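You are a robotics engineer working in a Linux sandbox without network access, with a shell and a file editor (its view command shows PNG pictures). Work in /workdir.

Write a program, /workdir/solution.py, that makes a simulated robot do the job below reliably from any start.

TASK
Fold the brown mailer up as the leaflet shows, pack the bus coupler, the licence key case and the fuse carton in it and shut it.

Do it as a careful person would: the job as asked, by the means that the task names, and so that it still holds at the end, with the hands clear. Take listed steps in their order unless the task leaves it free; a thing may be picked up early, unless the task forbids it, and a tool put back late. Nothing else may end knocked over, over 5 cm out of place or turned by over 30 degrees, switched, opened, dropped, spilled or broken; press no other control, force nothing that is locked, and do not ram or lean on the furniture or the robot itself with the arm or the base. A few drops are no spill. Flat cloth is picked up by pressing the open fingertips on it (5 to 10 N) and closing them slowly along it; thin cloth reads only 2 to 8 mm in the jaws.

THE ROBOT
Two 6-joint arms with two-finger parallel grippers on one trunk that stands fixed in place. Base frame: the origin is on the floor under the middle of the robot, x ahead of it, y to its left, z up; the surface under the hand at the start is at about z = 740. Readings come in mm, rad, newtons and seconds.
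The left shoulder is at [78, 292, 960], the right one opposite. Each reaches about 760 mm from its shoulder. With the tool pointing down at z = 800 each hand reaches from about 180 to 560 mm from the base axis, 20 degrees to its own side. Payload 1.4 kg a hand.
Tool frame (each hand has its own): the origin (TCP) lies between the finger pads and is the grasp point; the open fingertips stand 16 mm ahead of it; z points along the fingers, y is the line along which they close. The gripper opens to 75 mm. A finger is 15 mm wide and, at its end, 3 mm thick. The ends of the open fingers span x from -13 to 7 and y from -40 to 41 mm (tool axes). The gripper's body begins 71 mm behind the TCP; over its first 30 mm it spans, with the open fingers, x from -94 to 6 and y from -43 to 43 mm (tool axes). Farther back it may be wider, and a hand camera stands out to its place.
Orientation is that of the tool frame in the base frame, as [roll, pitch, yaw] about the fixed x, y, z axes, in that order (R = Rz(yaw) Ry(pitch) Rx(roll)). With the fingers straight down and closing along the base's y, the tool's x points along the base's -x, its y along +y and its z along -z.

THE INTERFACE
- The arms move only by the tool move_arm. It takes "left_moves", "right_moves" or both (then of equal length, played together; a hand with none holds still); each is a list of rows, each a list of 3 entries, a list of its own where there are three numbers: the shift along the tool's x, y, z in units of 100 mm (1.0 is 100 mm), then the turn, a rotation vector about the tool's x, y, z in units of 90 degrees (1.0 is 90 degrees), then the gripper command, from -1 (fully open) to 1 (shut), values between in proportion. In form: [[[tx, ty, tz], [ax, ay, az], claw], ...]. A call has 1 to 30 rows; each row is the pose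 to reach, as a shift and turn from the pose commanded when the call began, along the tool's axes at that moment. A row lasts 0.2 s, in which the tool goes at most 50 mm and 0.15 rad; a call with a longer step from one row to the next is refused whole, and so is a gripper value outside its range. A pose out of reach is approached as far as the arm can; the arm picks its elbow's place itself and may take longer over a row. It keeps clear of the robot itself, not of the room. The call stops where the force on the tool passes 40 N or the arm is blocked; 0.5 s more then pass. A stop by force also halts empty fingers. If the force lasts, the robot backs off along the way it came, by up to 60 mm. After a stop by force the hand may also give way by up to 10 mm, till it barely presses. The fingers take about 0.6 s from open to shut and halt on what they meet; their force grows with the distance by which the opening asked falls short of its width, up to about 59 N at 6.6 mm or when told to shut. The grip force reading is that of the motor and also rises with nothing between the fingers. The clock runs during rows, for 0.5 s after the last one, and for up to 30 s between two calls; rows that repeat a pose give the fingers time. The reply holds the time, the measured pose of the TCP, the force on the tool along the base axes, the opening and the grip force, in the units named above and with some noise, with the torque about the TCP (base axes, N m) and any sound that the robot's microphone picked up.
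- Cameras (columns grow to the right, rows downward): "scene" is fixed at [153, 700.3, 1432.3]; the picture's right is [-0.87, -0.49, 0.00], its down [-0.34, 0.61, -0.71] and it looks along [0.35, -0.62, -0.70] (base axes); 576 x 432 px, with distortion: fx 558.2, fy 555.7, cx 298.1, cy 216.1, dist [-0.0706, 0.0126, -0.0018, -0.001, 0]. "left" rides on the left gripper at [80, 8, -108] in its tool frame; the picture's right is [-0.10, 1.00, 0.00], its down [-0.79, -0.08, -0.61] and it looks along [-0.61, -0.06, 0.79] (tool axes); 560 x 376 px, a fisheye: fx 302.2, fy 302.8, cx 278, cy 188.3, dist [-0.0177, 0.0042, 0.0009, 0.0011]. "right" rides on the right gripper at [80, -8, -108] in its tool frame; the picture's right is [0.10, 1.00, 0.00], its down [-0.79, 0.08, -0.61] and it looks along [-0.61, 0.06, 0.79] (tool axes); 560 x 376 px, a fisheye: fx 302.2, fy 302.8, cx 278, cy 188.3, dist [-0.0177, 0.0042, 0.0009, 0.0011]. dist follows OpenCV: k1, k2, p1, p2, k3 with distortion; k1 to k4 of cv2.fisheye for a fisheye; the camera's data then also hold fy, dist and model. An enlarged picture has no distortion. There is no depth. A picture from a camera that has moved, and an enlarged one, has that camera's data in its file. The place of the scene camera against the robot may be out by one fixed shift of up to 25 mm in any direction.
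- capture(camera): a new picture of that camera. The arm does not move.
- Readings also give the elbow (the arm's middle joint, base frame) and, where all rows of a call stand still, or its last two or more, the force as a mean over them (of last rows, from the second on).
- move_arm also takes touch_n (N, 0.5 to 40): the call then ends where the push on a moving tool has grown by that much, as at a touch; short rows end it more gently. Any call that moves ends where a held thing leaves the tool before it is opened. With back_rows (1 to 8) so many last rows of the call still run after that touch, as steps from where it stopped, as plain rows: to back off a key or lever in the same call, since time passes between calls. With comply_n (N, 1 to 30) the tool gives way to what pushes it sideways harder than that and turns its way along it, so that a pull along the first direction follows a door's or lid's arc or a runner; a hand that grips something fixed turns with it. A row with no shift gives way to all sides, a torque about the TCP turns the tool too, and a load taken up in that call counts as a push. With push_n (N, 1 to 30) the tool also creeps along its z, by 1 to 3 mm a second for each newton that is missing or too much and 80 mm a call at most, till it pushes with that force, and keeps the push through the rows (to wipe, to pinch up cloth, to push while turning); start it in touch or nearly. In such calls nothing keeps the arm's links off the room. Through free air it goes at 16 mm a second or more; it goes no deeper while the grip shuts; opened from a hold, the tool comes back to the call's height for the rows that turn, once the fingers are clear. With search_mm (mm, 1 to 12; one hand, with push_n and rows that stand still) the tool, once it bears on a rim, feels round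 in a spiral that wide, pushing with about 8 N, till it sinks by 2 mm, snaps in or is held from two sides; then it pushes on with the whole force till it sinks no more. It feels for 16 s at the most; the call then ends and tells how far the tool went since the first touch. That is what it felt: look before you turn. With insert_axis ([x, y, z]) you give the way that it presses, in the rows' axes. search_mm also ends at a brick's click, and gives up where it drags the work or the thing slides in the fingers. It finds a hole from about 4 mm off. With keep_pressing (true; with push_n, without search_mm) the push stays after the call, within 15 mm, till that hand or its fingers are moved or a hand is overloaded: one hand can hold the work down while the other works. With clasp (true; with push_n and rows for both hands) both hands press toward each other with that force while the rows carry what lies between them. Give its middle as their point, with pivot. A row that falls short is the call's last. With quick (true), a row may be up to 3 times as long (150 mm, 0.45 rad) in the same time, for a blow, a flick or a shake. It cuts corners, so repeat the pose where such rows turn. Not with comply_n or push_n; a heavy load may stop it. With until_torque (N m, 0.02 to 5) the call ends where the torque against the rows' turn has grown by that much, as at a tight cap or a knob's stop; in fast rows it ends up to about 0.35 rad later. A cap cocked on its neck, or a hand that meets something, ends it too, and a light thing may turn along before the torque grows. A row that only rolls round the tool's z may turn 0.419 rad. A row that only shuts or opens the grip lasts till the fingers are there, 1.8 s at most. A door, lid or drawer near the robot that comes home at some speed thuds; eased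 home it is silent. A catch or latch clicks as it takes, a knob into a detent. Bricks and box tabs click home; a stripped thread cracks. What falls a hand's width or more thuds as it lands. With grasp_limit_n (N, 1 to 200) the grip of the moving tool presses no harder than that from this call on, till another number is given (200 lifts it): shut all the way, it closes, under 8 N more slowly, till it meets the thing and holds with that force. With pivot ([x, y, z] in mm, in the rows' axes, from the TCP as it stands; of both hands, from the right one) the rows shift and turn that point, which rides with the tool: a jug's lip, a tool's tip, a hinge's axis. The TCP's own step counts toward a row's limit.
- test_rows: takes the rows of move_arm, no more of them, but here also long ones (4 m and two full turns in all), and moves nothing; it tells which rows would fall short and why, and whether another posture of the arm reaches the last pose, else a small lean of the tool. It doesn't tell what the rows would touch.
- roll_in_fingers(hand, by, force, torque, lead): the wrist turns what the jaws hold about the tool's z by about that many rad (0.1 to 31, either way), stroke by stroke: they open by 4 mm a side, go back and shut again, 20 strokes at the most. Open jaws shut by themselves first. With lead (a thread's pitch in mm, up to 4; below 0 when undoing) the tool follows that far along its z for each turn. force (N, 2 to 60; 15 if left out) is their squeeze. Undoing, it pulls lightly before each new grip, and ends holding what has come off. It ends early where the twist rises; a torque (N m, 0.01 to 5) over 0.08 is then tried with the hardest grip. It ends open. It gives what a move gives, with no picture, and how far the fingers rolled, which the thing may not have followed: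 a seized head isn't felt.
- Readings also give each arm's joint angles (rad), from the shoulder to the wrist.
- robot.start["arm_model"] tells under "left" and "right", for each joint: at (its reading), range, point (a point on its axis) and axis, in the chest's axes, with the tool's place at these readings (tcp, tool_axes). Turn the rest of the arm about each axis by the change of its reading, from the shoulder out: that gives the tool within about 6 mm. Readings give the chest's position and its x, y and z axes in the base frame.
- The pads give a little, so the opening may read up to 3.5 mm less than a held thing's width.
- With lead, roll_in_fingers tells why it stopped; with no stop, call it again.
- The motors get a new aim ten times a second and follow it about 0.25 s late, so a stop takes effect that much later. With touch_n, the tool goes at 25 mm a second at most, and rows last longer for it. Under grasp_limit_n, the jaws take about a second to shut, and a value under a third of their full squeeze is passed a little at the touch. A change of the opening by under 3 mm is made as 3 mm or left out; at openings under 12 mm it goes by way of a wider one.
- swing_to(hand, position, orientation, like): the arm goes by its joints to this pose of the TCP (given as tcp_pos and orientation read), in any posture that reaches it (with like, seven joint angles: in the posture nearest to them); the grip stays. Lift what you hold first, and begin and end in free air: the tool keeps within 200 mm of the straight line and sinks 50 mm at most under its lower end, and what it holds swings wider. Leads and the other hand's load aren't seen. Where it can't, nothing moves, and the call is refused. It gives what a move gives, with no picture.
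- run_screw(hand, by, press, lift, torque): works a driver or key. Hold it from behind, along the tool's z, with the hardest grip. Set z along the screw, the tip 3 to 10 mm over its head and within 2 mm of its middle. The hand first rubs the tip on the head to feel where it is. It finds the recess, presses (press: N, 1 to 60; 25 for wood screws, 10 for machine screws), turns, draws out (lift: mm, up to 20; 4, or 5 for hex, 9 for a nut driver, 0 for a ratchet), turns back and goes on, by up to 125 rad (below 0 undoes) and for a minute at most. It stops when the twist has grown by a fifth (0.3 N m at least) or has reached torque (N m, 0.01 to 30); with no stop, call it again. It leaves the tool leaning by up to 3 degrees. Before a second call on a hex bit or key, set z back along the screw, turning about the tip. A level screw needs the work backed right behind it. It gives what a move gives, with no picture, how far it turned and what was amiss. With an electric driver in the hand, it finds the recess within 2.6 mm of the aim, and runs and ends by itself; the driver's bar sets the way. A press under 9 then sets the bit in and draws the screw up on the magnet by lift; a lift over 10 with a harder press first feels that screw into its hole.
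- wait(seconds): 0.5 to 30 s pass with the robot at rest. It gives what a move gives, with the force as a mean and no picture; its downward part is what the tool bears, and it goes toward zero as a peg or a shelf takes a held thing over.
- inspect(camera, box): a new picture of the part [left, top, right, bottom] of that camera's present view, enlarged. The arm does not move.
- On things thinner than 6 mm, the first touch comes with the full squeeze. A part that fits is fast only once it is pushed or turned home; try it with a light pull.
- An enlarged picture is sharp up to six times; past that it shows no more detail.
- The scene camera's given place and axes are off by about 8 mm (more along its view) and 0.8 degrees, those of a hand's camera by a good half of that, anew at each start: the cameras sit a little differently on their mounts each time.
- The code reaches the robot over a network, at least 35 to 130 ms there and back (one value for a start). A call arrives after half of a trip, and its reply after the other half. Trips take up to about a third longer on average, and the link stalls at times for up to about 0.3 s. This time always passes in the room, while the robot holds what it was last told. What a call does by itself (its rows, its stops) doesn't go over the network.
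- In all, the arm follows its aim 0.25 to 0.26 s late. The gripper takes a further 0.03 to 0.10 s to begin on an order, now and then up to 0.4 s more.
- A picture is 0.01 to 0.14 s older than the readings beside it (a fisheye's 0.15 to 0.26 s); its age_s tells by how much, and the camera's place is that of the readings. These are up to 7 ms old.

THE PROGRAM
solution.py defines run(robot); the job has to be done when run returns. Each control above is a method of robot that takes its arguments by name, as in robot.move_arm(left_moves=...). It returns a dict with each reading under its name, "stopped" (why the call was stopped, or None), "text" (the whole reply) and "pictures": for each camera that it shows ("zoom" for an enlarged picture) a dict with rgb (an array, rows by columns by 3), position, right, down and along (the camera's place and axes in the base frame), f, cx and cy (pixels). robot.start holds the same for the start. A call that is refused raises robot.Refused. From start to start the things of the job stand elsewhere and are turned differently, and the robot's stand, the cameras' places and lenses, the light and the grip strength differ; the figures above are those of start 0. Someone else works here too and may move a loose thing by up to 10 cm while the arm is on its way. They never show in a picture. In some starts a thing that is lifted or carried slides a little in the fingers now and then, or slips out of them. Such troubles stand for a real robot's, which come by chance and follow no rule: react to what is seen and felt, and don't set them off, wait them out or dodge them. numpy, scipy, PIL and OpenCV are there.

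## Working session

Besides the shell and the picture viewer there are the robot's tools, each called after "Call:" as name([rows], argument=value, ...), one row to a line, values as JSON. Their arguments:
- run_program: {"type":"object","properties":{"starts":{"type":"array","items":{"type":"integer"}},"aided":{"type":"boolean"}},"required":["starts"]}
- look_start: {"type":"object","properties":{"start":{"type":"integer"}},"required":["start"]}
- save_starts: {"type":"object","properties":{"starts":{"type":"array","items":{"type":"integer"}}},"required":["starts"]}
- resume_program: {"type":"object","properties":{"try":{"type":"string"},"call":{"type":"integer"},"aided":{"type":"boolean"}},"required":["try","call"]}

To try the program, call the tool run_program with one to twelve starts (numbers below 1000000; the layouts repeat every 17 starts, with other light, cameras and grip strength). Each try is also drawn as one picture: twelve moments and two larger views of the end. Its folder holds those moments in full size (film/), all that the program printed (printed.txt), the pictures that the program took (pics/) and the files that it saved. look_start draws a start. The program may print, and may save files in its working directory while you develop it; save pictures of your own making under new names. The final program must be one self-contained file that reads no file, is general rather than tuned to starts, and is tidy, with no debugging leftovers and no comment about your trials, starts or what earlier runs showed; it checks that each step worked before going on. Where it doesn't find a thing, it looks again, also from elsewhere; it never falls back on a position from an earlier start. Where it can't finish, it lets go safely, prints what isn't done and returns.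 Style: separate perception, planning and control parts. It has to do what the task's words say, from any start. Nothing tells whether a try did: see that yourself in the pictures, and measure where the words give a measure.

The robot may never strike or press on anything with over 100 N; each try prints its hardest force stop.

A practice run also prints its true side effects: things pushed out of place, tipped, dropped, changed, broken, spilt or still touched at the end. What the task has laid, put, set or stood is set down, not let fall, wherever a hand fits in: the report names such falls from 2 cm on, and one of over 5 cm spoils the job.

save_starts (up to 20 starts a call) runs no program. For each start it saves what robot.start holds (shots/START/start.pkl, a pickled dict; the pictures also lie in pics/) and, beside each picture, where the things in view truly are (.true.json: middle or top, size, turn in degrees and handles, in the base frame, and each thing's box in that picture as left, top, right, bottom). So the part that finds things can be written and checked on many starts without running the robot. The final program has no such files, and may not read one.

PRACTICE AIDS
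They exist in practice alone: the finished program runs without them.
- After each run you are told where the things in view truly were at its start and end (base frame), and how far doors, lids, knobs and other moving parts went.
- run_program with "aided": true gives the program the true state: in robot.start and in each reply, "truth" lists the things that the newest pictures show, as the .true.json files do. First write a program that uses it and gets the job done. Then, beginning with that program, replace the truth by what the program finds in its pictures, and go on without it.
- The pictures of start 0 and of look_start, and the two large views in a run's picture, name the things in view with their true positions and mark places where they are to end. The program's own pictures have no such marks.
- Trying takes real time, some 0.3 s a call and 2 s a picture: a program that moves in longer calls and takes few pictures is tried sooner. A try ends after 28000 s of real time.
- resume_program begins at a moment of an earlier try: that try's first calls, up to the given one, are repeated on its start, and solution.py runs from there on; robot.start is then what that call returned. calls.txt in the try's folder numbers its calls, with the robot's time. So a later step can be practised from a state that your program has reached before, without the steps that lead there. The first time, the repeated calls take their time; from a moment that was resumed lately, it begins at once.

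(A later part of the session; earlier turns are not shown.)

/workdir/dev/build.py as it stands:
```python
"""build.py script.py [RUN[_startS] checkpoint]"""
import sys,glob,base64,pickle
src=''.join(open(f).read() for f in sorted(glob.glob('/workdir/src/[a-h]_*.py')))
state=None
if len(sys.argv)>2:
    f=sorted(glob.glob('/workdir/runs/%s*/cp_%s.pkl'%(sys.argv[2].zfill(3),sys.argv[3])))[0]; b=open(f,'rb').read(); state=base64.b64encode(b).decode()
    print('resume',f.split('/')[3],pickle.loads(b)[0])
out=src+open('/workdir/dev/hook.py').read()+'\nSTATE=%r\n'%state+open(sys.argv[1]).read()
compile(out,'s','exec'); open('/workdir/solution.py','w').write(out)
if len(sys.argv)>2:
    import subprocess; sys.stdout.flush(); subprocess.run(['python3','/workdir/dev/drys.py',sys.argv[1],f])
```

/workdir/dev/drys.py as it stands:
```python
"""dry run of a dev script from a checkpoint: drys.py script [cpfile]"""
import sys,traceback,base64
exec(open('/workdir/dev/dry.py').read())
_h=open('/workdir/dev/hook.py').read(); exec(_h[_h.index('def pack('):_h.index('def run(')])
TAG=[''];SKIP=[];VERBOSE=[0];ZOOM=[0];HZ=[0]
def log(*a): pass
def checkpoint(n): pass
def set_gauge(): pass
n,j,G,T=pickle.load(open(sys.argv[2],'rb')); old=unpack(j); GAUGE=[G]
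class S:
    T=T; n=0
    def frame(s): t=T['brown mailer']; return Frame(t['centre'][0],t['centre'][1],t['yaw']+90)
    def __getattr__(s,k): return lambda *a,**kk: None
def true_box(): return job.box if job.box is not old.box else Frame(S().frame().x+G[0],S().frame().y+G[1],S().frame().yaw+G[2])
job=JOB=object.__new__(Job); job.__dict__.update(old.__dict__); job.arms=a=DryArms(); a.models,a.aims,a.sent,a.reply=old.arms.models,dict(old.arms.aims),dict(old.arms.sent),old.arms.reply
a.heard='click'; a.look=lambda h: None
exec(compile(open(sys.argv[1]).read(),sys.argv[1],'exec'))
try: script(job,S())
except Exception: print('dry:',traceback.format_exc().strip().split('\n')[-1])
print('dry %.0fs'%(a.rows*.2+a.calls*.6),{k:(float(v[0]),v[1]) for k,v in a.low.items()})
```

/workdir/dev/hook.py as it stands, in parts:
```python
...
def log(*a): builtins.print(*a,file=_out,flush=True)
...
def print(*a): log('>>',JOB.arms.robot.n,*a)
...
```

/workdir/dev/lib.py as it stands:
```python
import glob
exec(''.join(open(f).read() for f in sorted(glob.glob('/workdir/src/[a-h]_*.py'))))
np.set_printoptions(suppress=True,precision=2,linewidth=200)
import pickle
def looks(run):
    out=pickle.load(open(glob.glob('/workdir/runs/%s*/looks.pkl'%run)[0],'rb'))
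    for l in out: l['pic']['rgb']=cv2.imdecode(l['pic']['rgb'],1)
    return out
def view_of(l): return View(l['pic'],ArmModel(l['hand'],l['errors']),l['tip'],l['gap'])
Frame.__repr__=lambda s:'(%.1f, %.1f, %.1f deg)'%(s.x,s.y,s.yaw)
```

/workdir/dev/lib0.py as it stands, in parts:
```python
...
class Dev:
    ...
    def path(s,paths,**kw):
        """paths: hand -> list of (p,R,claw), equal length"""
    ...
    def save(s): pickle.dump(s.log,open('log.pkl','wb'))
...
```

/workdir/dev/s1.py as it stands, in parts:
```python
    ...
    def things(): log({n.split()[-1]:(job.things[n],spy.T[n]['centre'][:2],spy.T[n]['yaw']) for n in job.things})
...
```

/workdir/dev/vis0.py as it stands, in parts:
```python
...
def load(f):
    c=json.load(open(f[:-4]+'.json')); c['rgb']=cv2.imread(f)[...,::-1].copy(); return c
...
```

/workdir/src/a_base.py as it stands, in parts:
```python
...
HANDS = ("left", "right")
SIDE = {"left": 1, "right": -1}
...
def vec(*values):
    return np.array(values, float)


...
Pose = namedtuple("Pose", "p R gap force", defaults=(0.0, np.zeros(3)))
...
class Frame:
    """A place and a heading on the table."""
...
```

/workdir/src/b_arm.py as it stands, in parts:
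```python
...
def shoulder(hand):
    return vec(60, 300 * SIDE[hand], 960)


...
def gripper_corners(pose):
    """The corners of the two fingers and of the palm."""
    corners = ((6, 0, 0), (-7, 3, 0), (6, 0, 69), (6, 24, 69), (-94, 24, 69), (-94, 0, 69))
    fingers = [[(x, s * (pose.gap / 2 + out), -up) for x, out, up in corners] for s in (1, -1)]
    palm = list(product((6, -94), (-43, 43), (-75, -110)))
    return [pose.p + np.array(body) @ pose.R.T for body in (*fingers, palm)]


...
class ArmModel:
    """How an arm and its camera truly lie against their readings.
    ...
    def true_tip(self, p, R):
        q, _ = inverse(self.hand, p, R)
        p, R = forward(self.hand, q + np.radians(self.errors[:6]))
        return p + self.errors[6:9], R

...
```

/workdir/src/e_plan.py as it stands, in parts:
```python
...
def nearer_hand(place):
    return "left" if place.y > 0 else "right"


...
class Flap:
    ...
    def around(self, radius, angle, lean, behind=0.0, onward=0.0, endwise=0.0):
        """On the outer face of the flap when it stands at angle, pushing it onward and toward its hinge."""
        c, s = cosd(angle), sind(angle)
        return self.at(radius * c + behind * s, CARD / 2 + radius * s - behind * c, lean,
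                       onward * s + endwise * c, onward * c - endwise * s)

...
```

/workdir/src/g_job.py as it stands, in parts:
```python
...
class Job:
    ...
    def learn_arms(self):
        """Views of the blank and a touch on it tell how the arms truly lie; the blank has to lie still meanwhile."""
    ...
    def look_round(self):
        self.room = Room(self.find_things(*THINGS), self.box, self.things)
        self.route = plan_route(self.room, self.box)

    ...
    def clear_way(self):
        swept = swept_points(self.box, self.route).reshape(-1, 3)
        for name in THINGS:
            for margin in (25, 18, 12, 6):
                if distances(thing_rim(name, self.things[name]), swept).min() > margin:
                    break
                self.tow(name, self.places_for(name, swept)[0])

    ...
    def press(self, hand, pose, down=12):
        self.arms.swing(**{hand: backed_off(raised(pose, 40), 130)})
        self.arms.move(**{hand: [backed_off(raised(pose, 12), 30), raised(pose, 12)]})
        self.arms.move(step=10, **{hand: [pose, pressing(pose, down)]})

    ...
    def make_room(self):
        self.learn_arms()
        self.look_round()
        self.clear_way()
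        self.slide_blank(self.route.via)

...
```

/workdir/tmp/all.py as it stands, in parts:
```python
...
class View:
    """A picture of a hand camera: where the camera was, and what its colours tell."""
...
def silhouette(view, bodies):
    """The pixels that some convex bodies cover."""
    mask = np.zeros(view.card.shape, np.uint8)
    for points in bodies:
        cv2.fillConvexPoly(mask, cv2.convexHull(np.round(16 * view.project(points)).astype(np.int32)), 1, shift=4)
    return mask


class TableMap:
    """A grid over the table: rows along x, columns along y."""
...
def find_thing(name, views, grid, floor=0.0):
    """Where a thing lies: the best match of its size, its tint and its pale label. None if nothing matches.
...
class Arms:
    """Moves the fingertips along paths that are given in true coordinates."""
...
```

```bash
cd /workdir/dev; cat > s5.py <<'E'
def script(job,spy):
    _tow=job.tow
    def tow(name,goal):
        log('tow',name,job.things[name],goal,'reach',np.linalg.norm((goal.origin-shoulder(nearer_hand(goal)))[:2]))
        rpc=Arms.ROWS_PER_CALL; Arms.ROWS_PER_CALL=2; n=len(spy.L)
        try: _tow(name,goal)
        finally:
            Arms.ROWS_PER_CALL=rpc
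            for k,r in spy.L[n:]:
                if r['right_tcp_pos'][2]<790: log(k,vec(*r['right_tcp_pos']),vec(*r['right_force']),np.array2string(vec(*r['right_joint angles']),precision=2),[vec(*t['centre']) for t in r['truth'] if t['name']==name],r['stopped'])
    job.tow=tow
    job.learn_arms(); job.look_round(); log(job.arms.models['right'].errors); job.clear_way()
E
python3 build.py s5.py
```

```text
(no output)
```

Call:
run_program(starts=[100], aided=true)

```text
start 100: the program ran to its end; ended at 136 s after 93 calls; force stops 0; side effects: none; picture: runs/088_start100/film.png
truly, at the start (base frame, mm): brown mailer middle [450.0, -11.0, 741.0], turned -78.0 degrees; bus coupler middle [613.0, -157.0, 748.0], turned 20.0 degrees; brown mailer inside top [454.0, -10.0, 743.0], turned -78.0 degrees; licence key case middle [655.0, -274.0, 748.0], turned -55.0 degrees; fuse carton middle [491.0, 379.0, 748.0], turned 33.0 degrees; brown mailer right front ear middle [390.0, -134.0, 741.0], turned to -0.0 degrees (shut 90.0, open 0.0); brown mailer left front ear middle [344.0, 76.0, 741.0], turned to -0.0 degrees (shut 90.0, open 0.0); brown mailer front wall middle [366.0, -29.0, 741.0], turned to 0.0 degrees (shut 90.0, open 0.0); brown mailer right outer wall middle [477.0, -132.0, 741.0], turned to -0.0 degrees (shut 90.0, open 0.0); brown mailer right wall top middle [485.0, -170.0, 741.0], turned to -0.0 degrees (shut 90.0, open 0.0); brown mailer left outer wall middle [424.0, 111.0, 741.0], turned to -0.0 degrees (shut 90.0, open 0.0); brown mailer left wall top middle [416.0, 148.0, 741.0], turned to -0.0 degrees (shut 90.0, open 0.0); brown mailer right inner wall middle [493.0, -207.0, 741.0], turned to -0.0 degrees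 (shut 90.0, open 0.0); brown mailer left inner wall middle [408.0, 186.0, 741.0], turned to -0.0 degrees (shut 90.0, open 0.0); brown mailer right back ear middle [557.0, -98.0, 741.0], turned to 0.0 degrees (shut 90.0, open 0.0); brown mailer left back ear middle [511.0, 113.0, 741.0], turned to 0.0 degrees (shut 90.0, open 0.0)
truly, at the end (base frame, mm): brown mailer middle [450.0, -11.0, 741.0], turned -78.0 degrees; bus coupler middle [696.0, -204.0, 748.0], turned 18.0 degrees; brown mailer inside top [454.0, -10.0, 743.0], turned -78.0 degrees; licence key case middle [655.0, -274.0, 748.0], turned -55.0 degrees; fuse carton middle [491.0, 379.0, 748.0], turned 33.0 degrees; earplugs middle [402.0, -510.0, 762.0], turned -90.0 degrees; brown mailer left inner wall middle [408.0, 186.0, 742.0], turned to -0.0 degrees (shut 90.0, open 0.0); brown mailer right front ear middle [390.0, -134.0, 742.0], turned to 0.0 degrees (shut 90.0, open 0.0); brown mailer left wall top middle [416.0, 148.0, 742.0], turned to 0.1 degrees (shut 90.0, open 0.0); brown mailer right inner wall middle [493.0, -207.0, 742.0], turned to -0.0 degrees (shut 90.0, open 0.0); brown mailer left front ear middle [344.0, 76.0, 742.0], turned to 0.0 degrees (shut 90.0, open 0.0); brown mailer right wall top middle [485.0, -170.0, 742.0], turned to 0.0 degrees (shut 90.0, open 0.0); brown mailer left outer wall middle [424.0, 111.0, 741.0], turned to 0.0 degrees (shut 90.0, open 0.0); brown mailer right outer wall middle [477.0, -132.0, 742.0], turned to 0.0 degrees (shut 90.0, open 0.0); brown mailer front wall middle [366.0, -29.0, 742.0], turned to 0.0 degrees (shut 90.0, open 0.0); brown mailer left back ear middle [511.0, 113.0, 742.0], turned to 0.0 degrees (shut 90.0, open 0.0)
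truly, parts that move: brown mailer right front ear turns from 90 (shut) to 0 (open) degrees: -0 at the start, -0 to -0 on the way, 0 at the end; brown mailer left front ear turns from 90 (shut) to 0 (open) degrees: -0 at the start, -0 to -0 on the way, 0 at the end; brown mailer front wall turns from 90 (shut) to 0 (open) degrees: 0 at the start, 0 to 0 on the way, 0 at the end; brown mailer right outer wall turns from 90 (shut) to 0 (open) degrees: -0 at the start, -0 to -0 on the way, 0 at the end; brown mailer right wall top turns from 90 (shut) to 0 (open) degrees: -0 at the start, -0 to -0 on the way, 0 at the end; brown mailer left outer wall turns from 90 (shut) to 0 (open) degrees: -0 at the start, -0 to -0 on the way, 0 at the end; brown mailer left wall top turns from 90 (shut) to 0 (open) degrees: -0 at the start, -0 to 0.1 on the way, 0.1 at the end; brown mailer right inner wall turns from 90 (shut) to 0 (open) degrees: -0 at the start, -0 to -0 on the way, -0 at the end
```

```bash
cd /workdir; cut -c1-230 runs/088_start100/out.txt
```

```text
[ 0.2 -0.1  0.7  0.5  1.3  2.   6.   0.6  0.  -3.   6.9  1.4 -0.3 -0.1 -0.1]
tow bus coupler (615.0, -158.0, 22.0 deg) (694.0, -200.0, 22.0 deg) reach 641.8379857876909
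69 [ 609.5 -155.1  777.1] [2.  1.9 1.1] [ 0.33  0.96  0.    1.33  0.28  1.61 -0.98] [array([ 613., -157.,  748.])] None
70 [ 608.6 -155.4  774. ] [-1.8  0.4  3.8] [ 0.33  0.97  0.    1.33  0.29  1.59 -0.99] [array([ 613., -157.,  748.])] None
71 [ 609.9 -154.8  774.2] [2.6 1.8 3.5] [ 0.33  0.98  0.    1.32  0.29  1.6  -0.99] [array([ 615., -157.,  748.])] None
72 [ 609.5 -152.4  773.1] [-2.1 -1.1  6.1] [ 0.34  0.98  0.    1.32  0.28  1.6  -0.99] [array([ 616., -157.,  748.])] None
73 [ 614.8 -156.3  774.3] [3.2 1.6 2.8] [ 0.33  0.98  0.    1.32  0.27  1.62 -0.99] [array([ 620., -158.,  748.])] None
74 [ 627.8 -164.1  774.4] [3.3 2.8 2.9] [ 0.31  1.    0.    1.31  0.22  1.62 -1.01] [array([ 634., -166.,  748.])] None
75 [ 638.5 -171.7  774.3] [3.1 1.9 2.7] [ 0.29  1.01  0.    1.3   0.18  1.62 -1.03] [array([ 645., -173.,  748.])] None
76 [ 650.1 -179.4  773.7] [-5.1 -0.3  3.1] [ 0.28  1.03  0.    1.29  0.13  1.62 -1.04] [array([ 657., -181.,  748.])] None
77 [ 662.  -187.2  774.1] [0.2 1.1 3. ] [ 0.26  1.05  0.    1.27  0.09  1.62 -1.06] [array([ 670., -188.,  748.])] None
78 [ 674.4 -194.4  773.8] [-2.3  0.3  3.8] [ 0.25  1.08  0.    1.25  0.05  1.63 -1.08] [array([ 683., -195.,  748.])] None
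79 [ 686.5 -202.8  773.3] [-3.1 -0.2  4.3] [ 0.23  1.11  0.    1.23  0.    1.64 -1.09] [array([ 696., -204.,  748.])] None
80 [ 687.4 -202.7  774.5] [-6.6 -1.4  2.3] [ 0.23  1.11  0.    1.23 -0.    1.64 -1.09] [array([ 697., -204.,  748.])] None
81 [ 684.7 -203.8  776. ] [-2.4 -0.5 -0.6] [ 0.23  1.1   0.    1.23  0.02  1.64 -1.09] [array([ 696., -204.,  748.])] None
```

```bash
cd /workdir; cat > solution.py <<'E'
def run(robot):
    print(robot.start['text'][:900])
E
cat runs/087_start100/pics/073_right.json | head -c 700
```

```text
{"position": [489.2, -264.1, 941.9], "right": [-0.8583, 0.1991, -0.4731], "down": [-0.2266, 0.68, 0.6972], "along": [0.4605, 0.7056, -0.5385], "f": 302.2, "cx": 278.0, "cy": 188.3, "fy": 302.8, "dist": [-0.0177, 0.0042, 0.0009, 0.0011], "model": "fisheye", "age_s": 0.21}
```

Call:
resume_program(try="087_start100", call=62, aided=true)

```text
start 100: the program ran to its end; ended at 116 s after 0 calls; force stops 1, the hardest at 40 N; side effects: none; picture: runs/089_start100/film.png
truly, at the start (base frame, mm): brown mailer middle [450.0, -11.0, 741.0], turned -78.0 degrees; bus coupler middle [613.0, -157.0, 748.0], turned 20.0 degrees; brown mailer inside top [454.0, -10.0, 743.0], turned -78.0 degrees; licence key case middle [655.0, -274.0, 748.0], turned -55.0 degrees; fuse carton middle [491.0, 379.0, 748.0], turned 33.0 degrees; brown mailer right front ear middle [390.0, -134.0, 741.0], turned to -0.0 degrees (shut 90.0, open 0.0); brown mailer left front ear middle [344.0, 76.0, 741.0], turned to -0.0 degrees (shut 90.0, open 0.0); brown mailer front wall middle [366.0, -29.0, 741.0], turned to 0.0 degrees (shut 90.0, open 0.0); brown mailer right outer wall middle [477.0, -132.0, 741.0], turned to -0.0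 degrees (shut 90.0, open 0.0); brown mailer right wall top middle [485.0, -170.0, 741.0], turned to -0.0 degrees (shut 90.0, open 0.0); brown mailer left outer wall middle [424.0, 111.0, 741.0], turned to -0.0 degrees (shut 90.0, open 0.0); brown mailer left wall top middle [416.0, 148.0, 741.0], turned to -0.0 degrees (shut 90.0, open 0.0); brown mailer right inner wall middle [493.0, -207.0, 741.0], turned to -0.0 degrees (shut 90.0, open 0.0); brown mailer left inner wall middle [408.0, 186.0, 741.0], turned to -0.0 degrees (shut 90.0, open 0.0); brown mailer right back ear middle [557.0, -98.0, 741.0], turned to 0.0 degrees (shut 90.0, open 0.0); brown mailer left back ear middle [511.0, 113.0, 741.0], turned to 0.0 degrees (shut 90.0, open 0.0)
truly, at the end (base frame, mm): brown mailer middle [450.0, -11.0, 741.0], turned -78.0 degrees; bus coupler middle [722.0, -173.0, 748.0], turned 22.0 degrees; brown mailer inside top [454.0, -10.0, 743.0], turned -78.0 degrees; licence key case middle [655.0, -274.0, 748.0], turned -55.0 degrees; fuse carton middle [491.0, 379.0, 748.0], turned 33.0 degrees; brown mailer right lid wing middle [640.0, -75.0, 742.0], turned to 0.0 degrees (shut 90.0, open 0.0); brown mailer right back ear middle [557.0, -98.0, 742.0], turned to 0.0 degrees (shut 90.0, open 0.0); brown mailer right inner wall middle [493.0, -207.0, 742.0], turned to -0.0 degrees (shut 90.0, open 0.0); brown mailer right wall top middle [485.0, -170.0, 742.0], turned to 0.0 degrees (shut 90.0, open 0.0); brown mailer right outer wall middle [477.0, -132.0, 742.0], turned to 0.0 degrees (shut 90.0, open 0.0); brown mailer lid middle [619.0, 26.0, 741.0], turned to -0.0 degrees (shut 90.0, open 0.0); brown mailer tuck flap middle [699.0, 44.0, 741.0], turned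 to -0.0 degrees (shut 90.0, open 0.0); brown mailer back wall middle [536.0, 8.0, 742.0], turned to 0.0 degrees (shut 90.0, open 0.0); folded blue t-shirt middle [598.0, -458.0, 750.0], turned -91.0 degrees; brown mailer right front ear middle [390.0, -134.0, 742.0], turned to 0.0 degrees (shut 90.0, open 0.0); folded blue t-shirt middle [595.0, -462.0, 771.0], turned -89.0 degrees
truly, parts that move: brown mailer right front ear turns from 90 (shut) to 0 (open) degrees: -0 at the start, -0 to -0 on the way, 0 at the end; brown mailer left front ear turns from 90 (shut) to 0 (open) degrees: -0 at the start, -0 to -0 on the way, 0 at the end; brown mailer front wall turns from 90 (shut) to 0 (open) degrees: 0 at the start, 0 to 0 on the way, 0 at the end; brown mailer right outer wall turns from 90 (shut) to 0 (open) degrees: -0 at the start, -0 to -0 on the way, 0 at the end; brown mailer right wall top turns from 90 (shut) to 0 (open) degrees: -0 at the start, -0 to -0 on the way, 0 at the end; brown mailer left outer wall turns from 90 (shut) to 0 (open) degrees: -0 at the start, -0 to -0 on the way, 0 at the end; brown mailer left wall top turns from 90 (shut) to 0 (open) degrees: -0 at the start, -0 to 0.1 on the way, 0.1 at the end; brown mailer right inner wall turns from 90 (shut) to 0 (open) degrees: -0 at the start, -0 to -0 on the way, -0 at the end
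time: 115.9
left_tcp_pos: [257.6, 328.2, 993.0]
left_orientation: [-3.094, -0.026, 3.096]
left_force: [-0.8, 0.5, 0.5]
left_moment: [0.02, -0.01, 0.04]
left_gripper_width: 0.0
left_grip_force: 38.4
left_joint angles: [-0.136, -0.08, 0.0, 1.857, 1.398, 1.529, -0.182]
left_elbow: [58.9, 299.9, 1223.1]
right_tcp_pos: [668.0, -190.1, 763.5]
right_orientation: [-2.461, 0.293, -1.73]
right_force: [-0.3, -0.8, 1.8]
right_moment: [0.03, -0.01, 0.03]
right_gripper_width: 0.0
right_grip_force: 0.0
right_joint angles: [0.253, 1.093, 0.0, 1.244, 0.075, 1.618, -1.072]
right_elbow: [306.1, -235.9, 1082.1]
right joints allow a turn about the tool's z of: [3.142, -0.873]
chest position: [0.2, -0.1, 960.0]
chest axes: [[1.0, 0.0, 0.0], [0.0, 1.0, 0.0], [0.0, 0.0, 1.0]]
stops so far: 1, the hardest at 40 N
stopped in row 14 (right hand): the force on the tool passed its limit at 40 N (the readings are fro
```

```bash
cd /workdir; cat > solution.py <<'E'
def run(robot):
    r=robot.start
    open('out.txt','w').write(str([r['right_tcp_pos'],r['right_orientation'],r['right_force'],[t['centre'] for t in r['truth'] if t['name']=='bus coupler'],r['text'][850:1500]]))
    robot.inspect(camera='scene',box=[180,80,380,230])
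E
tail -5 runs/089_start100/printed.txt | cut -c1-400
```

```text
right joints allow a turn about the tool's z of: [3.142, -0.873]
chest position: [0.2, -0.1, 960.0]
chest axes: [[1.0, 0.0, 0.0], [0.0, 1.0, 0.0], [0.0, 0.0, 1.0]]
stops so far: 1, the hardest at 40 N
stopped in row 14 (right hand): the force on the tool passed its limit at 40 N (the readings are fro
```

Call:
resume_program(try="087_start100", call=61, aided=true)

```text
start 100: the program ran to its end; ended at 113 s after 1 calls; force stops 0; side effects: none; picture: runs/090_start100/film.png
truly, at the start (base frame, mm): brown mailer middle [450.0, -11.0, 741.0], turned -78.0 degrees; bus coupler middle [613.0, -157.0, 748.0], turned 20.0 degrees; brown mailer inside top [454.0, -10.0, 743.0], turned -78.0 degrees; licence key case middle [655.0, -274.0, 748.0], turned -55.0 degrees; fuse carton middle [491.0, 379.0, 748.0], turned 33.0 degrees; brown mailer right front ear middle [390.0, -134.0, 741.0], turned to -0.0 degrees (shut 90.0, open 0.0); brown mailer left front ear middle [344.0, 76.0, 741.0], turned to -0.0 degrees (shut 90.0, open 0.0); brown mailer front wall middle [366.0, -29.0, 741.0], turned to 0.0 degrees (shut 90.0, open 0.0); brown mailer right outer wall middle [477.0, -132.0, 741.0], turned to -0.0 degrees (shut 90.0, open 0.0); brown mailer right wall top middle [485.0, -170.0, 741.0], turned to -0.0 degrees (shut 90.0, open 0.0); brown mailer left outer wall middle [424.0, 111.0, 741.0], turned to -0.0 degrees (shut 90.0, open 0.0); brown mailer left wall top middle [416.0, 148.0, 741.0], turned to -0.0 degrees (shut 90.0, open 0.0); brown mailer right inner wall middle [493.0, -207.0, 741.0], turned to -0.0 degrees (shut 90.0, open 0.0); brown mailer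 left inner wall middle [408.0, 186.0, 741.0], turned to -0.0 degrees (shut 90.0, open 0.0); brown mailer right back ear middle [557.0, -98.0, 741.0], turned to 0.0 degrees (shut 90.0, open 0.0); brown mailer left back ear middle [511.0, 113.0, 741.0], turned to 0.0 degrees (shut 90.0, open 0.0)
truly, at the end (base frame, mm): brown mailer middle [450.0, -11.0, 741.0], turned -78.0 degrees; bus coupler middle [709.0, -174.0, 748.0], turned 20.0 degrees; brown mailer inside top [454.0, -10.0, 743.0], turned -78.0 degrees; licence key case middle [655.0, -274.0, 748.0], turned -55.0 degrees; fuse carton middle [491.0, 379.0, 748.0], turned 33.0 degrees; brown mailer right back ear middle [557.0, -98.0, 742.0], turned to 0.0 degrees (shut 90.0, open 0.0); brown mailer right lid wing middle [640.0, -75.0, 742.0], turned to 0.0 degrees (shut 90.0, open 0.0); brown mailer right wall top middle [485.0, -170.0, 742.0], turned to 0.0 degrees (shut 90.0, open 0.0); brown mailer right inner wall middle [493.0, -207.0, 742.0], turned to -0.0 degrees (shut 90.0, open 0.0); brown mailer right outer wall middle [477.0, -132.0, 742.0], turned to 0.0 degrees (shut 90.0, open 0.0); brown mailer back wall middle [536.0, 8.0, 742.0], turned to 0.0 degrees (shut 90.0, open 0.0); brown mailer lid middle [619.0, 26.0, 741.0], turned to -0.0 degrees (shut 90.0, open 0.0); brown mailer right front ear middle [390.0, -134.0, 742.0], turned to 0.0 degrees (shut 90.0, open 0.0); brown mailer tuck flap middle [699.0, 44.0, 741.0], turned to -0.0 degrees (shut 90.0, open 0.0); brown mailer front wall middle [366.0, -29.0, 742.0], turned to 0.0 degrees (shut 90.0, open 0.0); brown mailer left back ear middle [511.0, 113.0, 742.0], turned to 0.0 degrees (shut 90.0, open 0.0)
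truly, parts that move: brown mailer right front ear turns from 90 (shut) to 0 (open) degrees: -0 at the start, -0 to -0 on the way, 0 at the end; brown mailer left front ear turns from 90 (shut) to 0 (open) degrees: -0 at the start, -0 to -0 on the way, 0 at the end; brown mailer front wall turns from 90 (shut) to 0 (open) degrees: 0 at the start, 0 to 0 on the way, 0 at the end; brown mailer right outer wall turns from 90 (shut) to 0 (open) degrees: -0 at the start, -0 to -0 on the way, 0 at the end; brown mailer right wall top turns from 90 (shut) to 0 (open) degrees: -0 at the start, -0 to -0 on the way, 0 at the end; brown mailer left outer wall turns from 90 (shut) to 0 (open) degrees: -0 at the start, -0 to -0 on the way, 0 at the end; brown mailer left wall top turns from 90 (shut) to 0 (open) degrees: -0 at the start, -0 to 0.1 on the way, 0.1 at the end; brown mailer right inner wall turns from 90 (shut) to 0 (open) degrees: -0 at the start, -0 to -0 on the way, -0 at the end
```

```bash
cd /workdir; cat runs/090_start100/out.txt; ls runs/090_start100/pics
```

```text
[[599.2, -155.8, 758.0], [-2.691, 0.256, -1.773], [-4.5, -2.1, 5.0], [[709.0, -174.0, 748.0]], '']077_zoom.json
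077_zoom.png
```

Call:
resume_program(try="087_start100", call=60, aided=true)

```text
start 100: the program ran to its end; ended at 110 s after 1 calls; force stops 0; side effects: none; picture: runs/091_start100/film.png
truly, at the start (base frame, mm): brown mailer middle [450.0, -11.0, 741.0], turned -78.0 degrees; bus coupler middle [613.0, -157.0, 748.0], turned 20.0 degrees; brown mailer inside top [454.0, -10.0, 743.0], turned -78.0 degrees; licence key case middle [655.0, -274.0, 748.0], turned -55.0 degrees; fuse carton middle [491.0, 379.0, 748.0], turned 33.0 degrees; brown mailer right front ear middle [390.0, -134.0, 741.0], turned to -0.0 degrees (shut 90.0, open 0.0); brown mailer left front ear middle [344.0, 76.0, 741.0], turned to -0.0 degrees (shut 90.0, open 0.0); brown mailer front wall middle [366.0, -29.0, 741.0], turned to 0.0 degrees (shut 90.0, open 0.0); brown mailer right outer wall middle [477.0, -132.0, 741.0], turned to -0.0 degrees (shut 90.0, open 0.0); brown mailer right wall top middle [485.0, -170.0, 741.0], turned to -0.0 degrees (shut 90.0, open 0.0); brown mailer left outer wall middle [424.0, 111.0, 741.0], turned to -0.0 degrees (shut 90.0, open 0.0); brown mailer left wall top middle [416.0, 148.0, 741.0], turned to -0.0 degrees (shut 90.0, open 0.0); brown mailer right inner wall middle [493.0, -207.0, 741.0], turned to -0.0 degrees (shut 90.0, open 0.0); brown mailer left inner wall middle [408.0, 186.0, 741.0], turned to -0.0 degrees (shut 90.0, open 0.0); brown mailer right back ear middle [557.0, -98.0, 741.0], turned to 0.0 degrees (shut 90.0, open 0.0); brown mailer left back ear middle [511.0, 113.0, 741.0], turned to 0.0 degrees (shut 90.0, open 0.0)
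truly, at the end (base frame, mm): brown mailer middle [450.0, -11.0, 741.0], turned -78.0 degrees; bus coupler middle [678.0, -169.0, 748.0], turned 21.0 degrees; brown mailer inside top [454.0, -10.0, 743.0], turned -78.0 degrees; licence key case middle [655.0, -274.0, 748.0], turned -55.0 degrees; fuse carton middle [491.0, 379.0, 748.0], turned 33.0 degrees; brown mailer right back ear middle [557.0, -98.0, 742.0], turned to 0.0 degrees (shut 90.0, open 0.0); brown mailer right lid wing middle [640.0, -75.0, 742.0], turned to 0.0 degrees (shut 90.0, open 0.0); brown mailer right wall top middle [485.0, -170.0, 742.0], turned to 0.0 degrees (shut 90.0, open 0.0); brown mailer right inner wall middle [493.0, -207.0, 742.0], turned to -0.0 degrees (shut 90.0, open 0.0); brown mailer right outer wall middle [477.0, -132.0, 742.0], turned to 0.0 degrees (shut 90.0, open 0.0); brown mailer back wall middle [536.0, 8.0, 742.0], turned to 0.0 degrees (shut 90.0, open 0.0); brown mailer lid middle [619.0, 26.0, 741.0], turned to -0.0 degrees (shut 90.0, open 0.0); brown mailer right front ear middle [390.0, -134.0, 742.0], turned to 0.0 degrees (shut 90.0, open 0.0); brown mailer tuck flap middle [699.0, 44.0, 741.0], turned to -0.0 degrees (shut 90.0, open 0.0); brown mailer front wall middle [366.0, -29.0, 742.0], turned to 0.0 degrees (shut 90.0, open 0.0); brown mailer left lid wing middle [596.0, 127.0, 742.0], turned to 0.0 degrees (shut 90.0, open 0.0)
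truly, parts that move: brown mailer right front ear turns from 90 (shut) to 0 (open) degrees: -0 at the start, -0 to -0 on the way, 0 at the end; brown mailer left front ear turns from 90 (shut) to 0 (open) degrees: -0 at the start, -0 to -0 on the way, 0 at the end; brown mailer front wall turns from 90 (shut) to 0 (open) degrees: 0 at the start, 0 to 0 on the way, 0 at the end; brown mailer right outer wall turns from 90 (shut) to 0 (open) degrees: -0 at the start, -0 to -0 on the way, 0 at the end; brown mailer right wall top turns from 90 (shut) to 0 (open) degrees: -0 at the start, -0 to -0 on the way, 0 at the end; brown mailer left outer wall turns from 90 (shut) to 0 (open) degrees: -0 at the start, -0 to -0 on the way, 0 at the end; brown mailer left wall top turns from 90 (shut) to 0 (open) degrees: -0 at the start, -0 to 0.1 on the way, 0.1 at the end; brown mailer right inner wall turns from 90 (shut) to 0 (open) degrees: -0 at the start, -0 to -0 on the way, -0 at the end
```

```bash
cd /workdir; cat runs/091_start100/out.txt; echo
python3 - <<'E'
import glob
for d in sorted(glob.glob('/workdir/runs/087_*')):
    L=[l.split() for l in open(d+'/calls.txt') if l[0].isdigit()]
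    s=''.join({'move_arm':'m','capture':'C','wait':'w'}[l[3]] for l in L)
    w=[i for i,c in enumerate(s) if c=='w']
    import re
    def short(x): return re.sub(r'm+',lambda m:str(len(m.group()))+' ' if 0 else '.%d.'%len(m.group()),x).replace('..','.')
    if w: print(d[-3:],short(s[44:w[0]]).replace('.1.',' '),'\n     ',short(s[w[-4]:w[-3]]).replace('.1.',' ')[-150:])
E
```

```text
[[608.4, -152.3, 805.0], [-2.643, 0.277, -1.763], [-4.3, -2.4, 1.3], [[673.0, -168.0, 748.0]], '']
101  C.2.CC CC CC.2.C.6.C.8.C.2.C.8.C.2.C.8.C.2.C.8.C.2.C.11. 
      w.4.C C C.6.C C C.18.C C C.26.C C C.6.C.14.C C C.2.C.14.C C C.2.C.14.C C C.7.
102  C.2.CC CC CC.2.C.6.C.8.C.2.C.8.C.2.C.11. 
      w.4.C C C.6.C C C.25.C C C.26.C C C.6.C.14.C C C.2.C.14.C C C.2.C.14.C C C.7.
103  C.2.CC CC CC.2.C.6.C.2.C.6.C.2.C.6.C.8.C.2.C.8.C.2.C.8.C.2.C.11. 
      w.4.C C C.6.C C C.18.C C C.26.C C C.6.C.6.C.2.C.14.C C C.2.C.14.C C C.2.C.6.C.2.C.14.C C C.7.
104  C.2.CC CC CC.2.C.6.C.2.C.6.C.2.C.6.C.8.C.2.C.8.C.2.C.8.C.2.C.8.C.2.C.11. 
      w.4.C C C.6.C C C.18.C C C.28.C C C.6.C.14.C C C.2.C.14.C C C.2.C.14.C C C.7.
105  C.2.CC CC CC.2.C.6.C.2.C.6.C.8.C.2.C.8.C.2.C.8.C.2.C.8.C.2.C.11. 
      w.4.C C C.6.C C C.18.C C C.26.C C C.6.C.14.C C C.2.C.14.C C C.2.C.14.C C C.7.
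106  C.2.CC CC CC.2.C.2.CC CC CC.3.C.2.CC CC CC.9.C.2.C.8.C.2.C.11. 
      w.4.C C C.6.C C C.18.C C C.26.C C C.6.C.14.C C C.2.C.14.C C C.2.C.6.C.2.C.14.C C C.7.
107  C.2.CC CC CC.2.C.6.C.2.C.6.C.8.C.2.C.8.C.2.C.8.C.2.C.8.C.2.C.11. 
      w.4.C C C.6.C C C.18.C C C.26.C C C.6.C.6.C.2.C.14.C C C.2.C.14.C C C.2.C.6.C.2.C.14.C C C.7.
108  C.2.CC CC CC.2.C.6.C.2.C.6.C.2.C.6.C.8.C.2.C.8.C.2.C.8.C.2.C.8.C.2.C.11. 
      w.4.C C C.6.C C C.18.C C C.26.C C C.6.C.14.C C C.2.C.14.C C C.2.C.2.CC CC CC.2.C.14.C C C.7.
109  C.2.CC CC CC.2.C.6.C.8.C.2.C.8.C.2.C.11. 
      w.4.C C C.6.C C C.18.C C C.26.C C C.6.C.14.C C C.2.C.6.C.2.C.14.C C C.2.C.6.C.2.C.14.C C C.7.
110  C.2.CC CC CC.2.C.6.C.8.C.2.C.8.C.2.C.8.C.2.C.11. 
      w.4.C C C.6.C C C.18.C C C.26.C C C.6.C.6.C.2.C.14.C C C.2.C.14.C C C.2.C.6.C.2.C.14.C C C.7.
111  C.2.CC CC CC.2.C.6.C.2.C.6.C.8.C.2.C.8.C.2.C.11. 
      w.4.C C C.6.C C C.18.C C C.26.C C C.6.C.14.C C C.2.C.14.C C C.2.C.6.C.2.C.14.C C C.7.
```

```bash
cd /workdir; python3 - <<'E'
import glob,os
from PIL import Image
ims=[]
for run in ('106','108'):
    d='runs/087_start'+run
    L=[l.split() for l in open(d+'/calls.txt') if l[0].isdigit()]
    s=''.join({'move_arm':'m','capture':'C','wait':'w'}[l[3]] for l in L)
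    P=sorted(glob.glob(d+'/pics/*.png')); P=[p for p in P if not os.path.basename(p).startswith('000')]
    caps=[i for i,c in enumerate(s) if c=='C']
    print(len(P),len(caps))
    i=50
    while True:
        i=s.find('mCmmCCmCCmCC',i+1)
        if i<0: break
        k=caps.index(i+1); print(run,i+2,P[k]); ims.append(Image.open(P[k]).convert('RGB'))
        if run=='108': ims.append(Image.open(P[k+7]).convert('RGB'))
W=Image.new('RGB',(560*2,376*((len(ims)+1)//2)))
for i,m in enumerate(ims): W.paste(m,(560*(i%2),376*(i//2)))
W.save('tmp/a.png')
E
```

```text
89 89
106 59 runs/087_start106/pics/074_right.png
106 73 runs/087_start106/pics/091_right.png
90 90
108 358 runs/087_start108/pics/407_left.png
```

View /workdir/tmp/a.png

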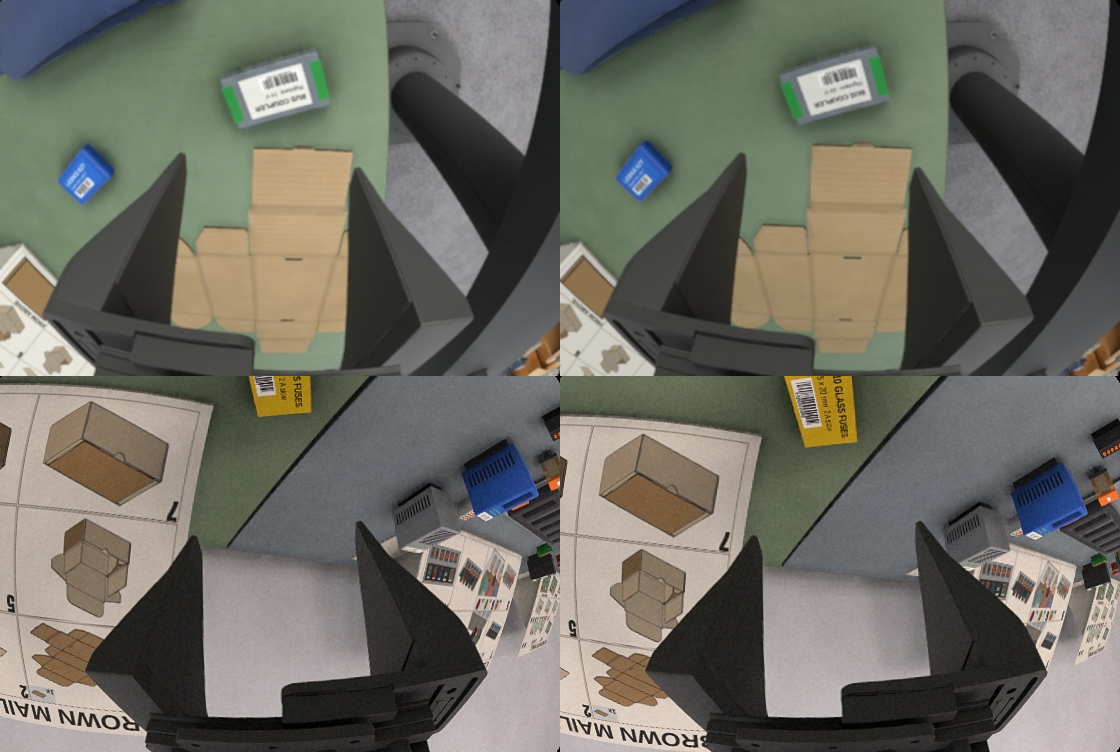

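```bash
cd /workdir/dev; cat >> lib.py <<'E'
import json
def view_file(png,gap=75.):
    """a View from a saved picture, with the nominal arm model"""
    pic=json.load(open(png[:-4]+'.json')); pic['rgb']=cv2.imread(png)[...,::-1]; hand='left' if 'left' in png.split('/')[-1] else 'right'; s=SIDE[hand]
    A=np.column_stack([pic['right'],pic['down'],pic['along']]); B=np.column_stack([(-.1*s,1,0),(-.79,-.08*s,-.61),(-.61,-.06*s,.79)])
    R=Rotation.from_matrix(A@np.linalg.inv(B)).as_matrix(); p=vec(*pic['position'])-R@vec(80,8*s,-108-16)
    return View(pic,ArmModel(hand),(p,R),gap)
E
cat > t20.py <<'E'
import sys
exec(open('/workdir/dev/lib.py').read())
v=view_file(sys.argv[1]); name=sys.argv[2]; c=Frame(float(sys.argv[3]),float(sys.argv[4]),0)
print(find_thing(name,[v],TableMap.around(c)))
a=np.clip(v.rgb*(1-.6*v.hidden[...,None]),0,255); t=np.stack([v.pale,v.tints['green'],v.tints['grey']],-1)*255
cv2.imwrite('/workdir/tmp/a.png',np.hstack([a,t,np.stack([v.table]*3,-1)*255])[...,::-1].astype(np.uint8))
for p in ((200,200),(150,120),(235,105),(250,80),(290,115),(280,90)): print(p,v.red[p[1],p[0]],v.yellow[p[1],p[0]],v.light[p[1],p[0]])
E
python3 t20.py /workdir/runs/087_start106/pics/074_right.png 'bus coupler' 386 -275
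```

```text
None
(200, 200) -0.023227692 0.028217316 1.1990855
(150, 120) -0.03580427 0.04309225 1.095143
(235, 105) -0.878757 0.5169306 0.8232633
(250, 80) 0.11536455 -0.1398797 2.0715196
(290, 115) 0.011990547 -0.11593199 0.916456
(280, 90) 0.11759281 -0.1378026 1.9055794
```

View /workdir/tmp/a.png

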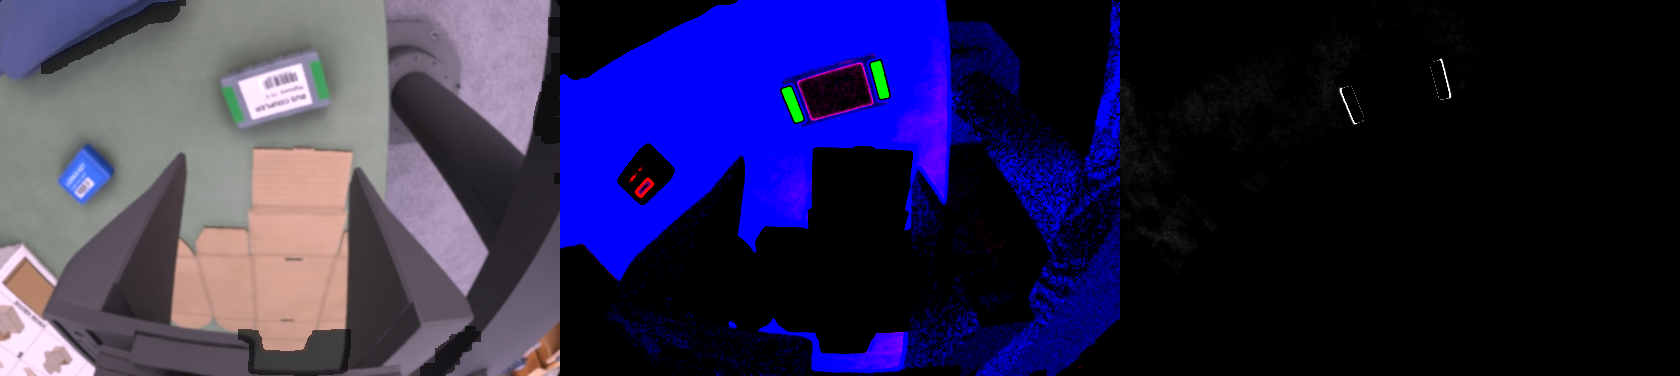

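```bash
cd /workdir/dev; cat > t21.py <<'E'
import sys
exec(open('/workdir/dev/lib.py').read())
np.set_printoptions(precision=3)
def est(v,rgb,pose):
    sm=gaussian_filter(rgb.astype(np.float32),(.6,.6,0))+4
    f=lambda b:np.median(np.log(b/b[:,1:2]),axis=0)[::2]
    old=f(sm[-32:-6,230:330].reshape(-1,3))
    m=cv2.erode(silhouette(v,gripper_corners(pose)[:2]),np.ones((15,15)))>0
    b=sm[m]; return old,f(b),m
ims=[]
for d in sorted(glob.glob('/workdir/runs/08[16]_*')):
    LK=looks(d[14:])[::2]; s=d[-11:]
    for h in HANDS:
        O,N=[],[]
        for l in LK:
            if l['hand']!=h: continue
            v=view_of(l); pose=Pose(*ArmModel(h,l['errors']).true_tip(*l['tip']),l['gap']); o,n,m=est(v,l['pic']['rgb'],pose); O.append(o); N.append(n)
            if len(ims)<6 and len(O) in (3,20) and h=='left': ims.append(np.where(m[...,None],np.clip(l['pic']['rgb']+(60,0,0),0,255),l['pic']['rgb']))
        O,N=np.array(O),np.array(N); mo,mn=np.median(O,0),np.median(N,0)
        s+=' | d%s old±%.3f new±%.3f'%(mn-mo,abs(O-mo).max(),abs(N-mn).max())
    print(s)
cv2.imwrite('/workdir/tmp/a.png',np.vstack([np.hstack(ims[:3]),np.hstack(ims[3:])])[...,::-1].astype(np.uint8))
E
timeout 570 python3 t21.py
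```

```text
081_start17 | d[-0.002 -0.014] old±0.020 new±0.019 | d[ 0.001 -0.017] old±0.011 new±0.018
081_start18 | d[-0.007 -0.021] old±0.010 new±0.046 | d[-0.004 -0.012] old±0.011 new±0.024
081_start19 | d[ 0.    -0.025] old±0.018 new±0.039 | d[ 0.007 -0.011] old±0.068 new±0.034
081_start20 | d[ 0.001 -0.015] old±0.005 new±0.019 | d[-0.004 -0.02 ] old±0.016 new±0.025
081_start21 | d[-0.006 -0.016] old±0.013 new±0.038 | d[ 0.009 -0.015] old±0.025 new±0.026
081_start22 | d[-0.003 -0.002] old±0.040 new±0.039 | d[ 0.    -0.009] old±0.016 new±0.019
081_start23 | d[-0.012 -0.014] old±0.027 new±0.073 | d[ 0.015 -0.021] old±0.044 new±0.032
081_start26 | d[-0.01  -0.016] old±0.022 new±0.068 | d[ 0.016 -0.026] old±0.059 new±0.041
081_start27 | d[-0.007 -0.018] old±0.008 new±0.032 | d[-0.002 -0.014] old±0.009 new±0.017
081_start31 | d[-0.008 -0.007] old±0.008 new±0.031 | d[-0.001 -0.015] old±0.012 new±0.019
081_start32 | d[-0.005 -0.014] old±0.014 new±0.023 | d[ 0.001 -0.009] old±0.058 new±0.026
081_start33 | d[-0.004 -0.017] old±0.014 new±0.022 | d[ 0.005 -0.012] old±0.047 new±0.035
086_start51 | d[-0.001 -0.021] old±0.024 new±0.042 | d[ 0.006 -0.017] old±0.009 new±0.014
086_start52 | d[ 0.    -0.011] old±0.047 new±0.048 | d[-0.001 -0.018] old±0.010 new±0.032
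086_start53 | d[-0.004 -0.012] old±0.013 new±0.038 | d[-0.001 -0.009] old±0.010 new±0.015
086_start54 | d[ 0.    -0.011] old±0.027 new±0.022 | d[ 0.003 -0.023] old±0.026 new±0.028
086_start55 | d[-0.001 -0.016] old±0.028 new±0.024 | d[0.    0.005] old±0.030 new±0.028
086_start56 | d[-0.008 -0.02 ] old±0.041 new±0.064 | d[ 0.013 -0.026] old±0.065 new±0.033
086_start57 | d[-0.003 -0.023] old±0.012 new±0.022 | d[ 0.    -0.015] old±0.005 new±0.011
086_start60 | d[-0.005 -0.019] old±0.006 new±0.040 | d[ 0.004 -0.007] old±0.023 new±0.024
086_start61 | d[-0.005 -0.011] old±0.007 new±0.022 | d[ 0.001 -0.013] old±0.008 new±0.014
086_start65 | d[ 0.006 -0.017] old±0.063 new±0.030 | d[-0.002 -0.021] old±0.034 new±0.022
086_start66 | d[-0.003 -0.013] old±0.009 new±0.023 | d[ 0.003 -0.008] old±0.011 new±0.019
086_start67 | d[ 0.005 -0.021] old±0.034 new±0.023 | d[0.002 0.001] old±0.029 new±0.017
```

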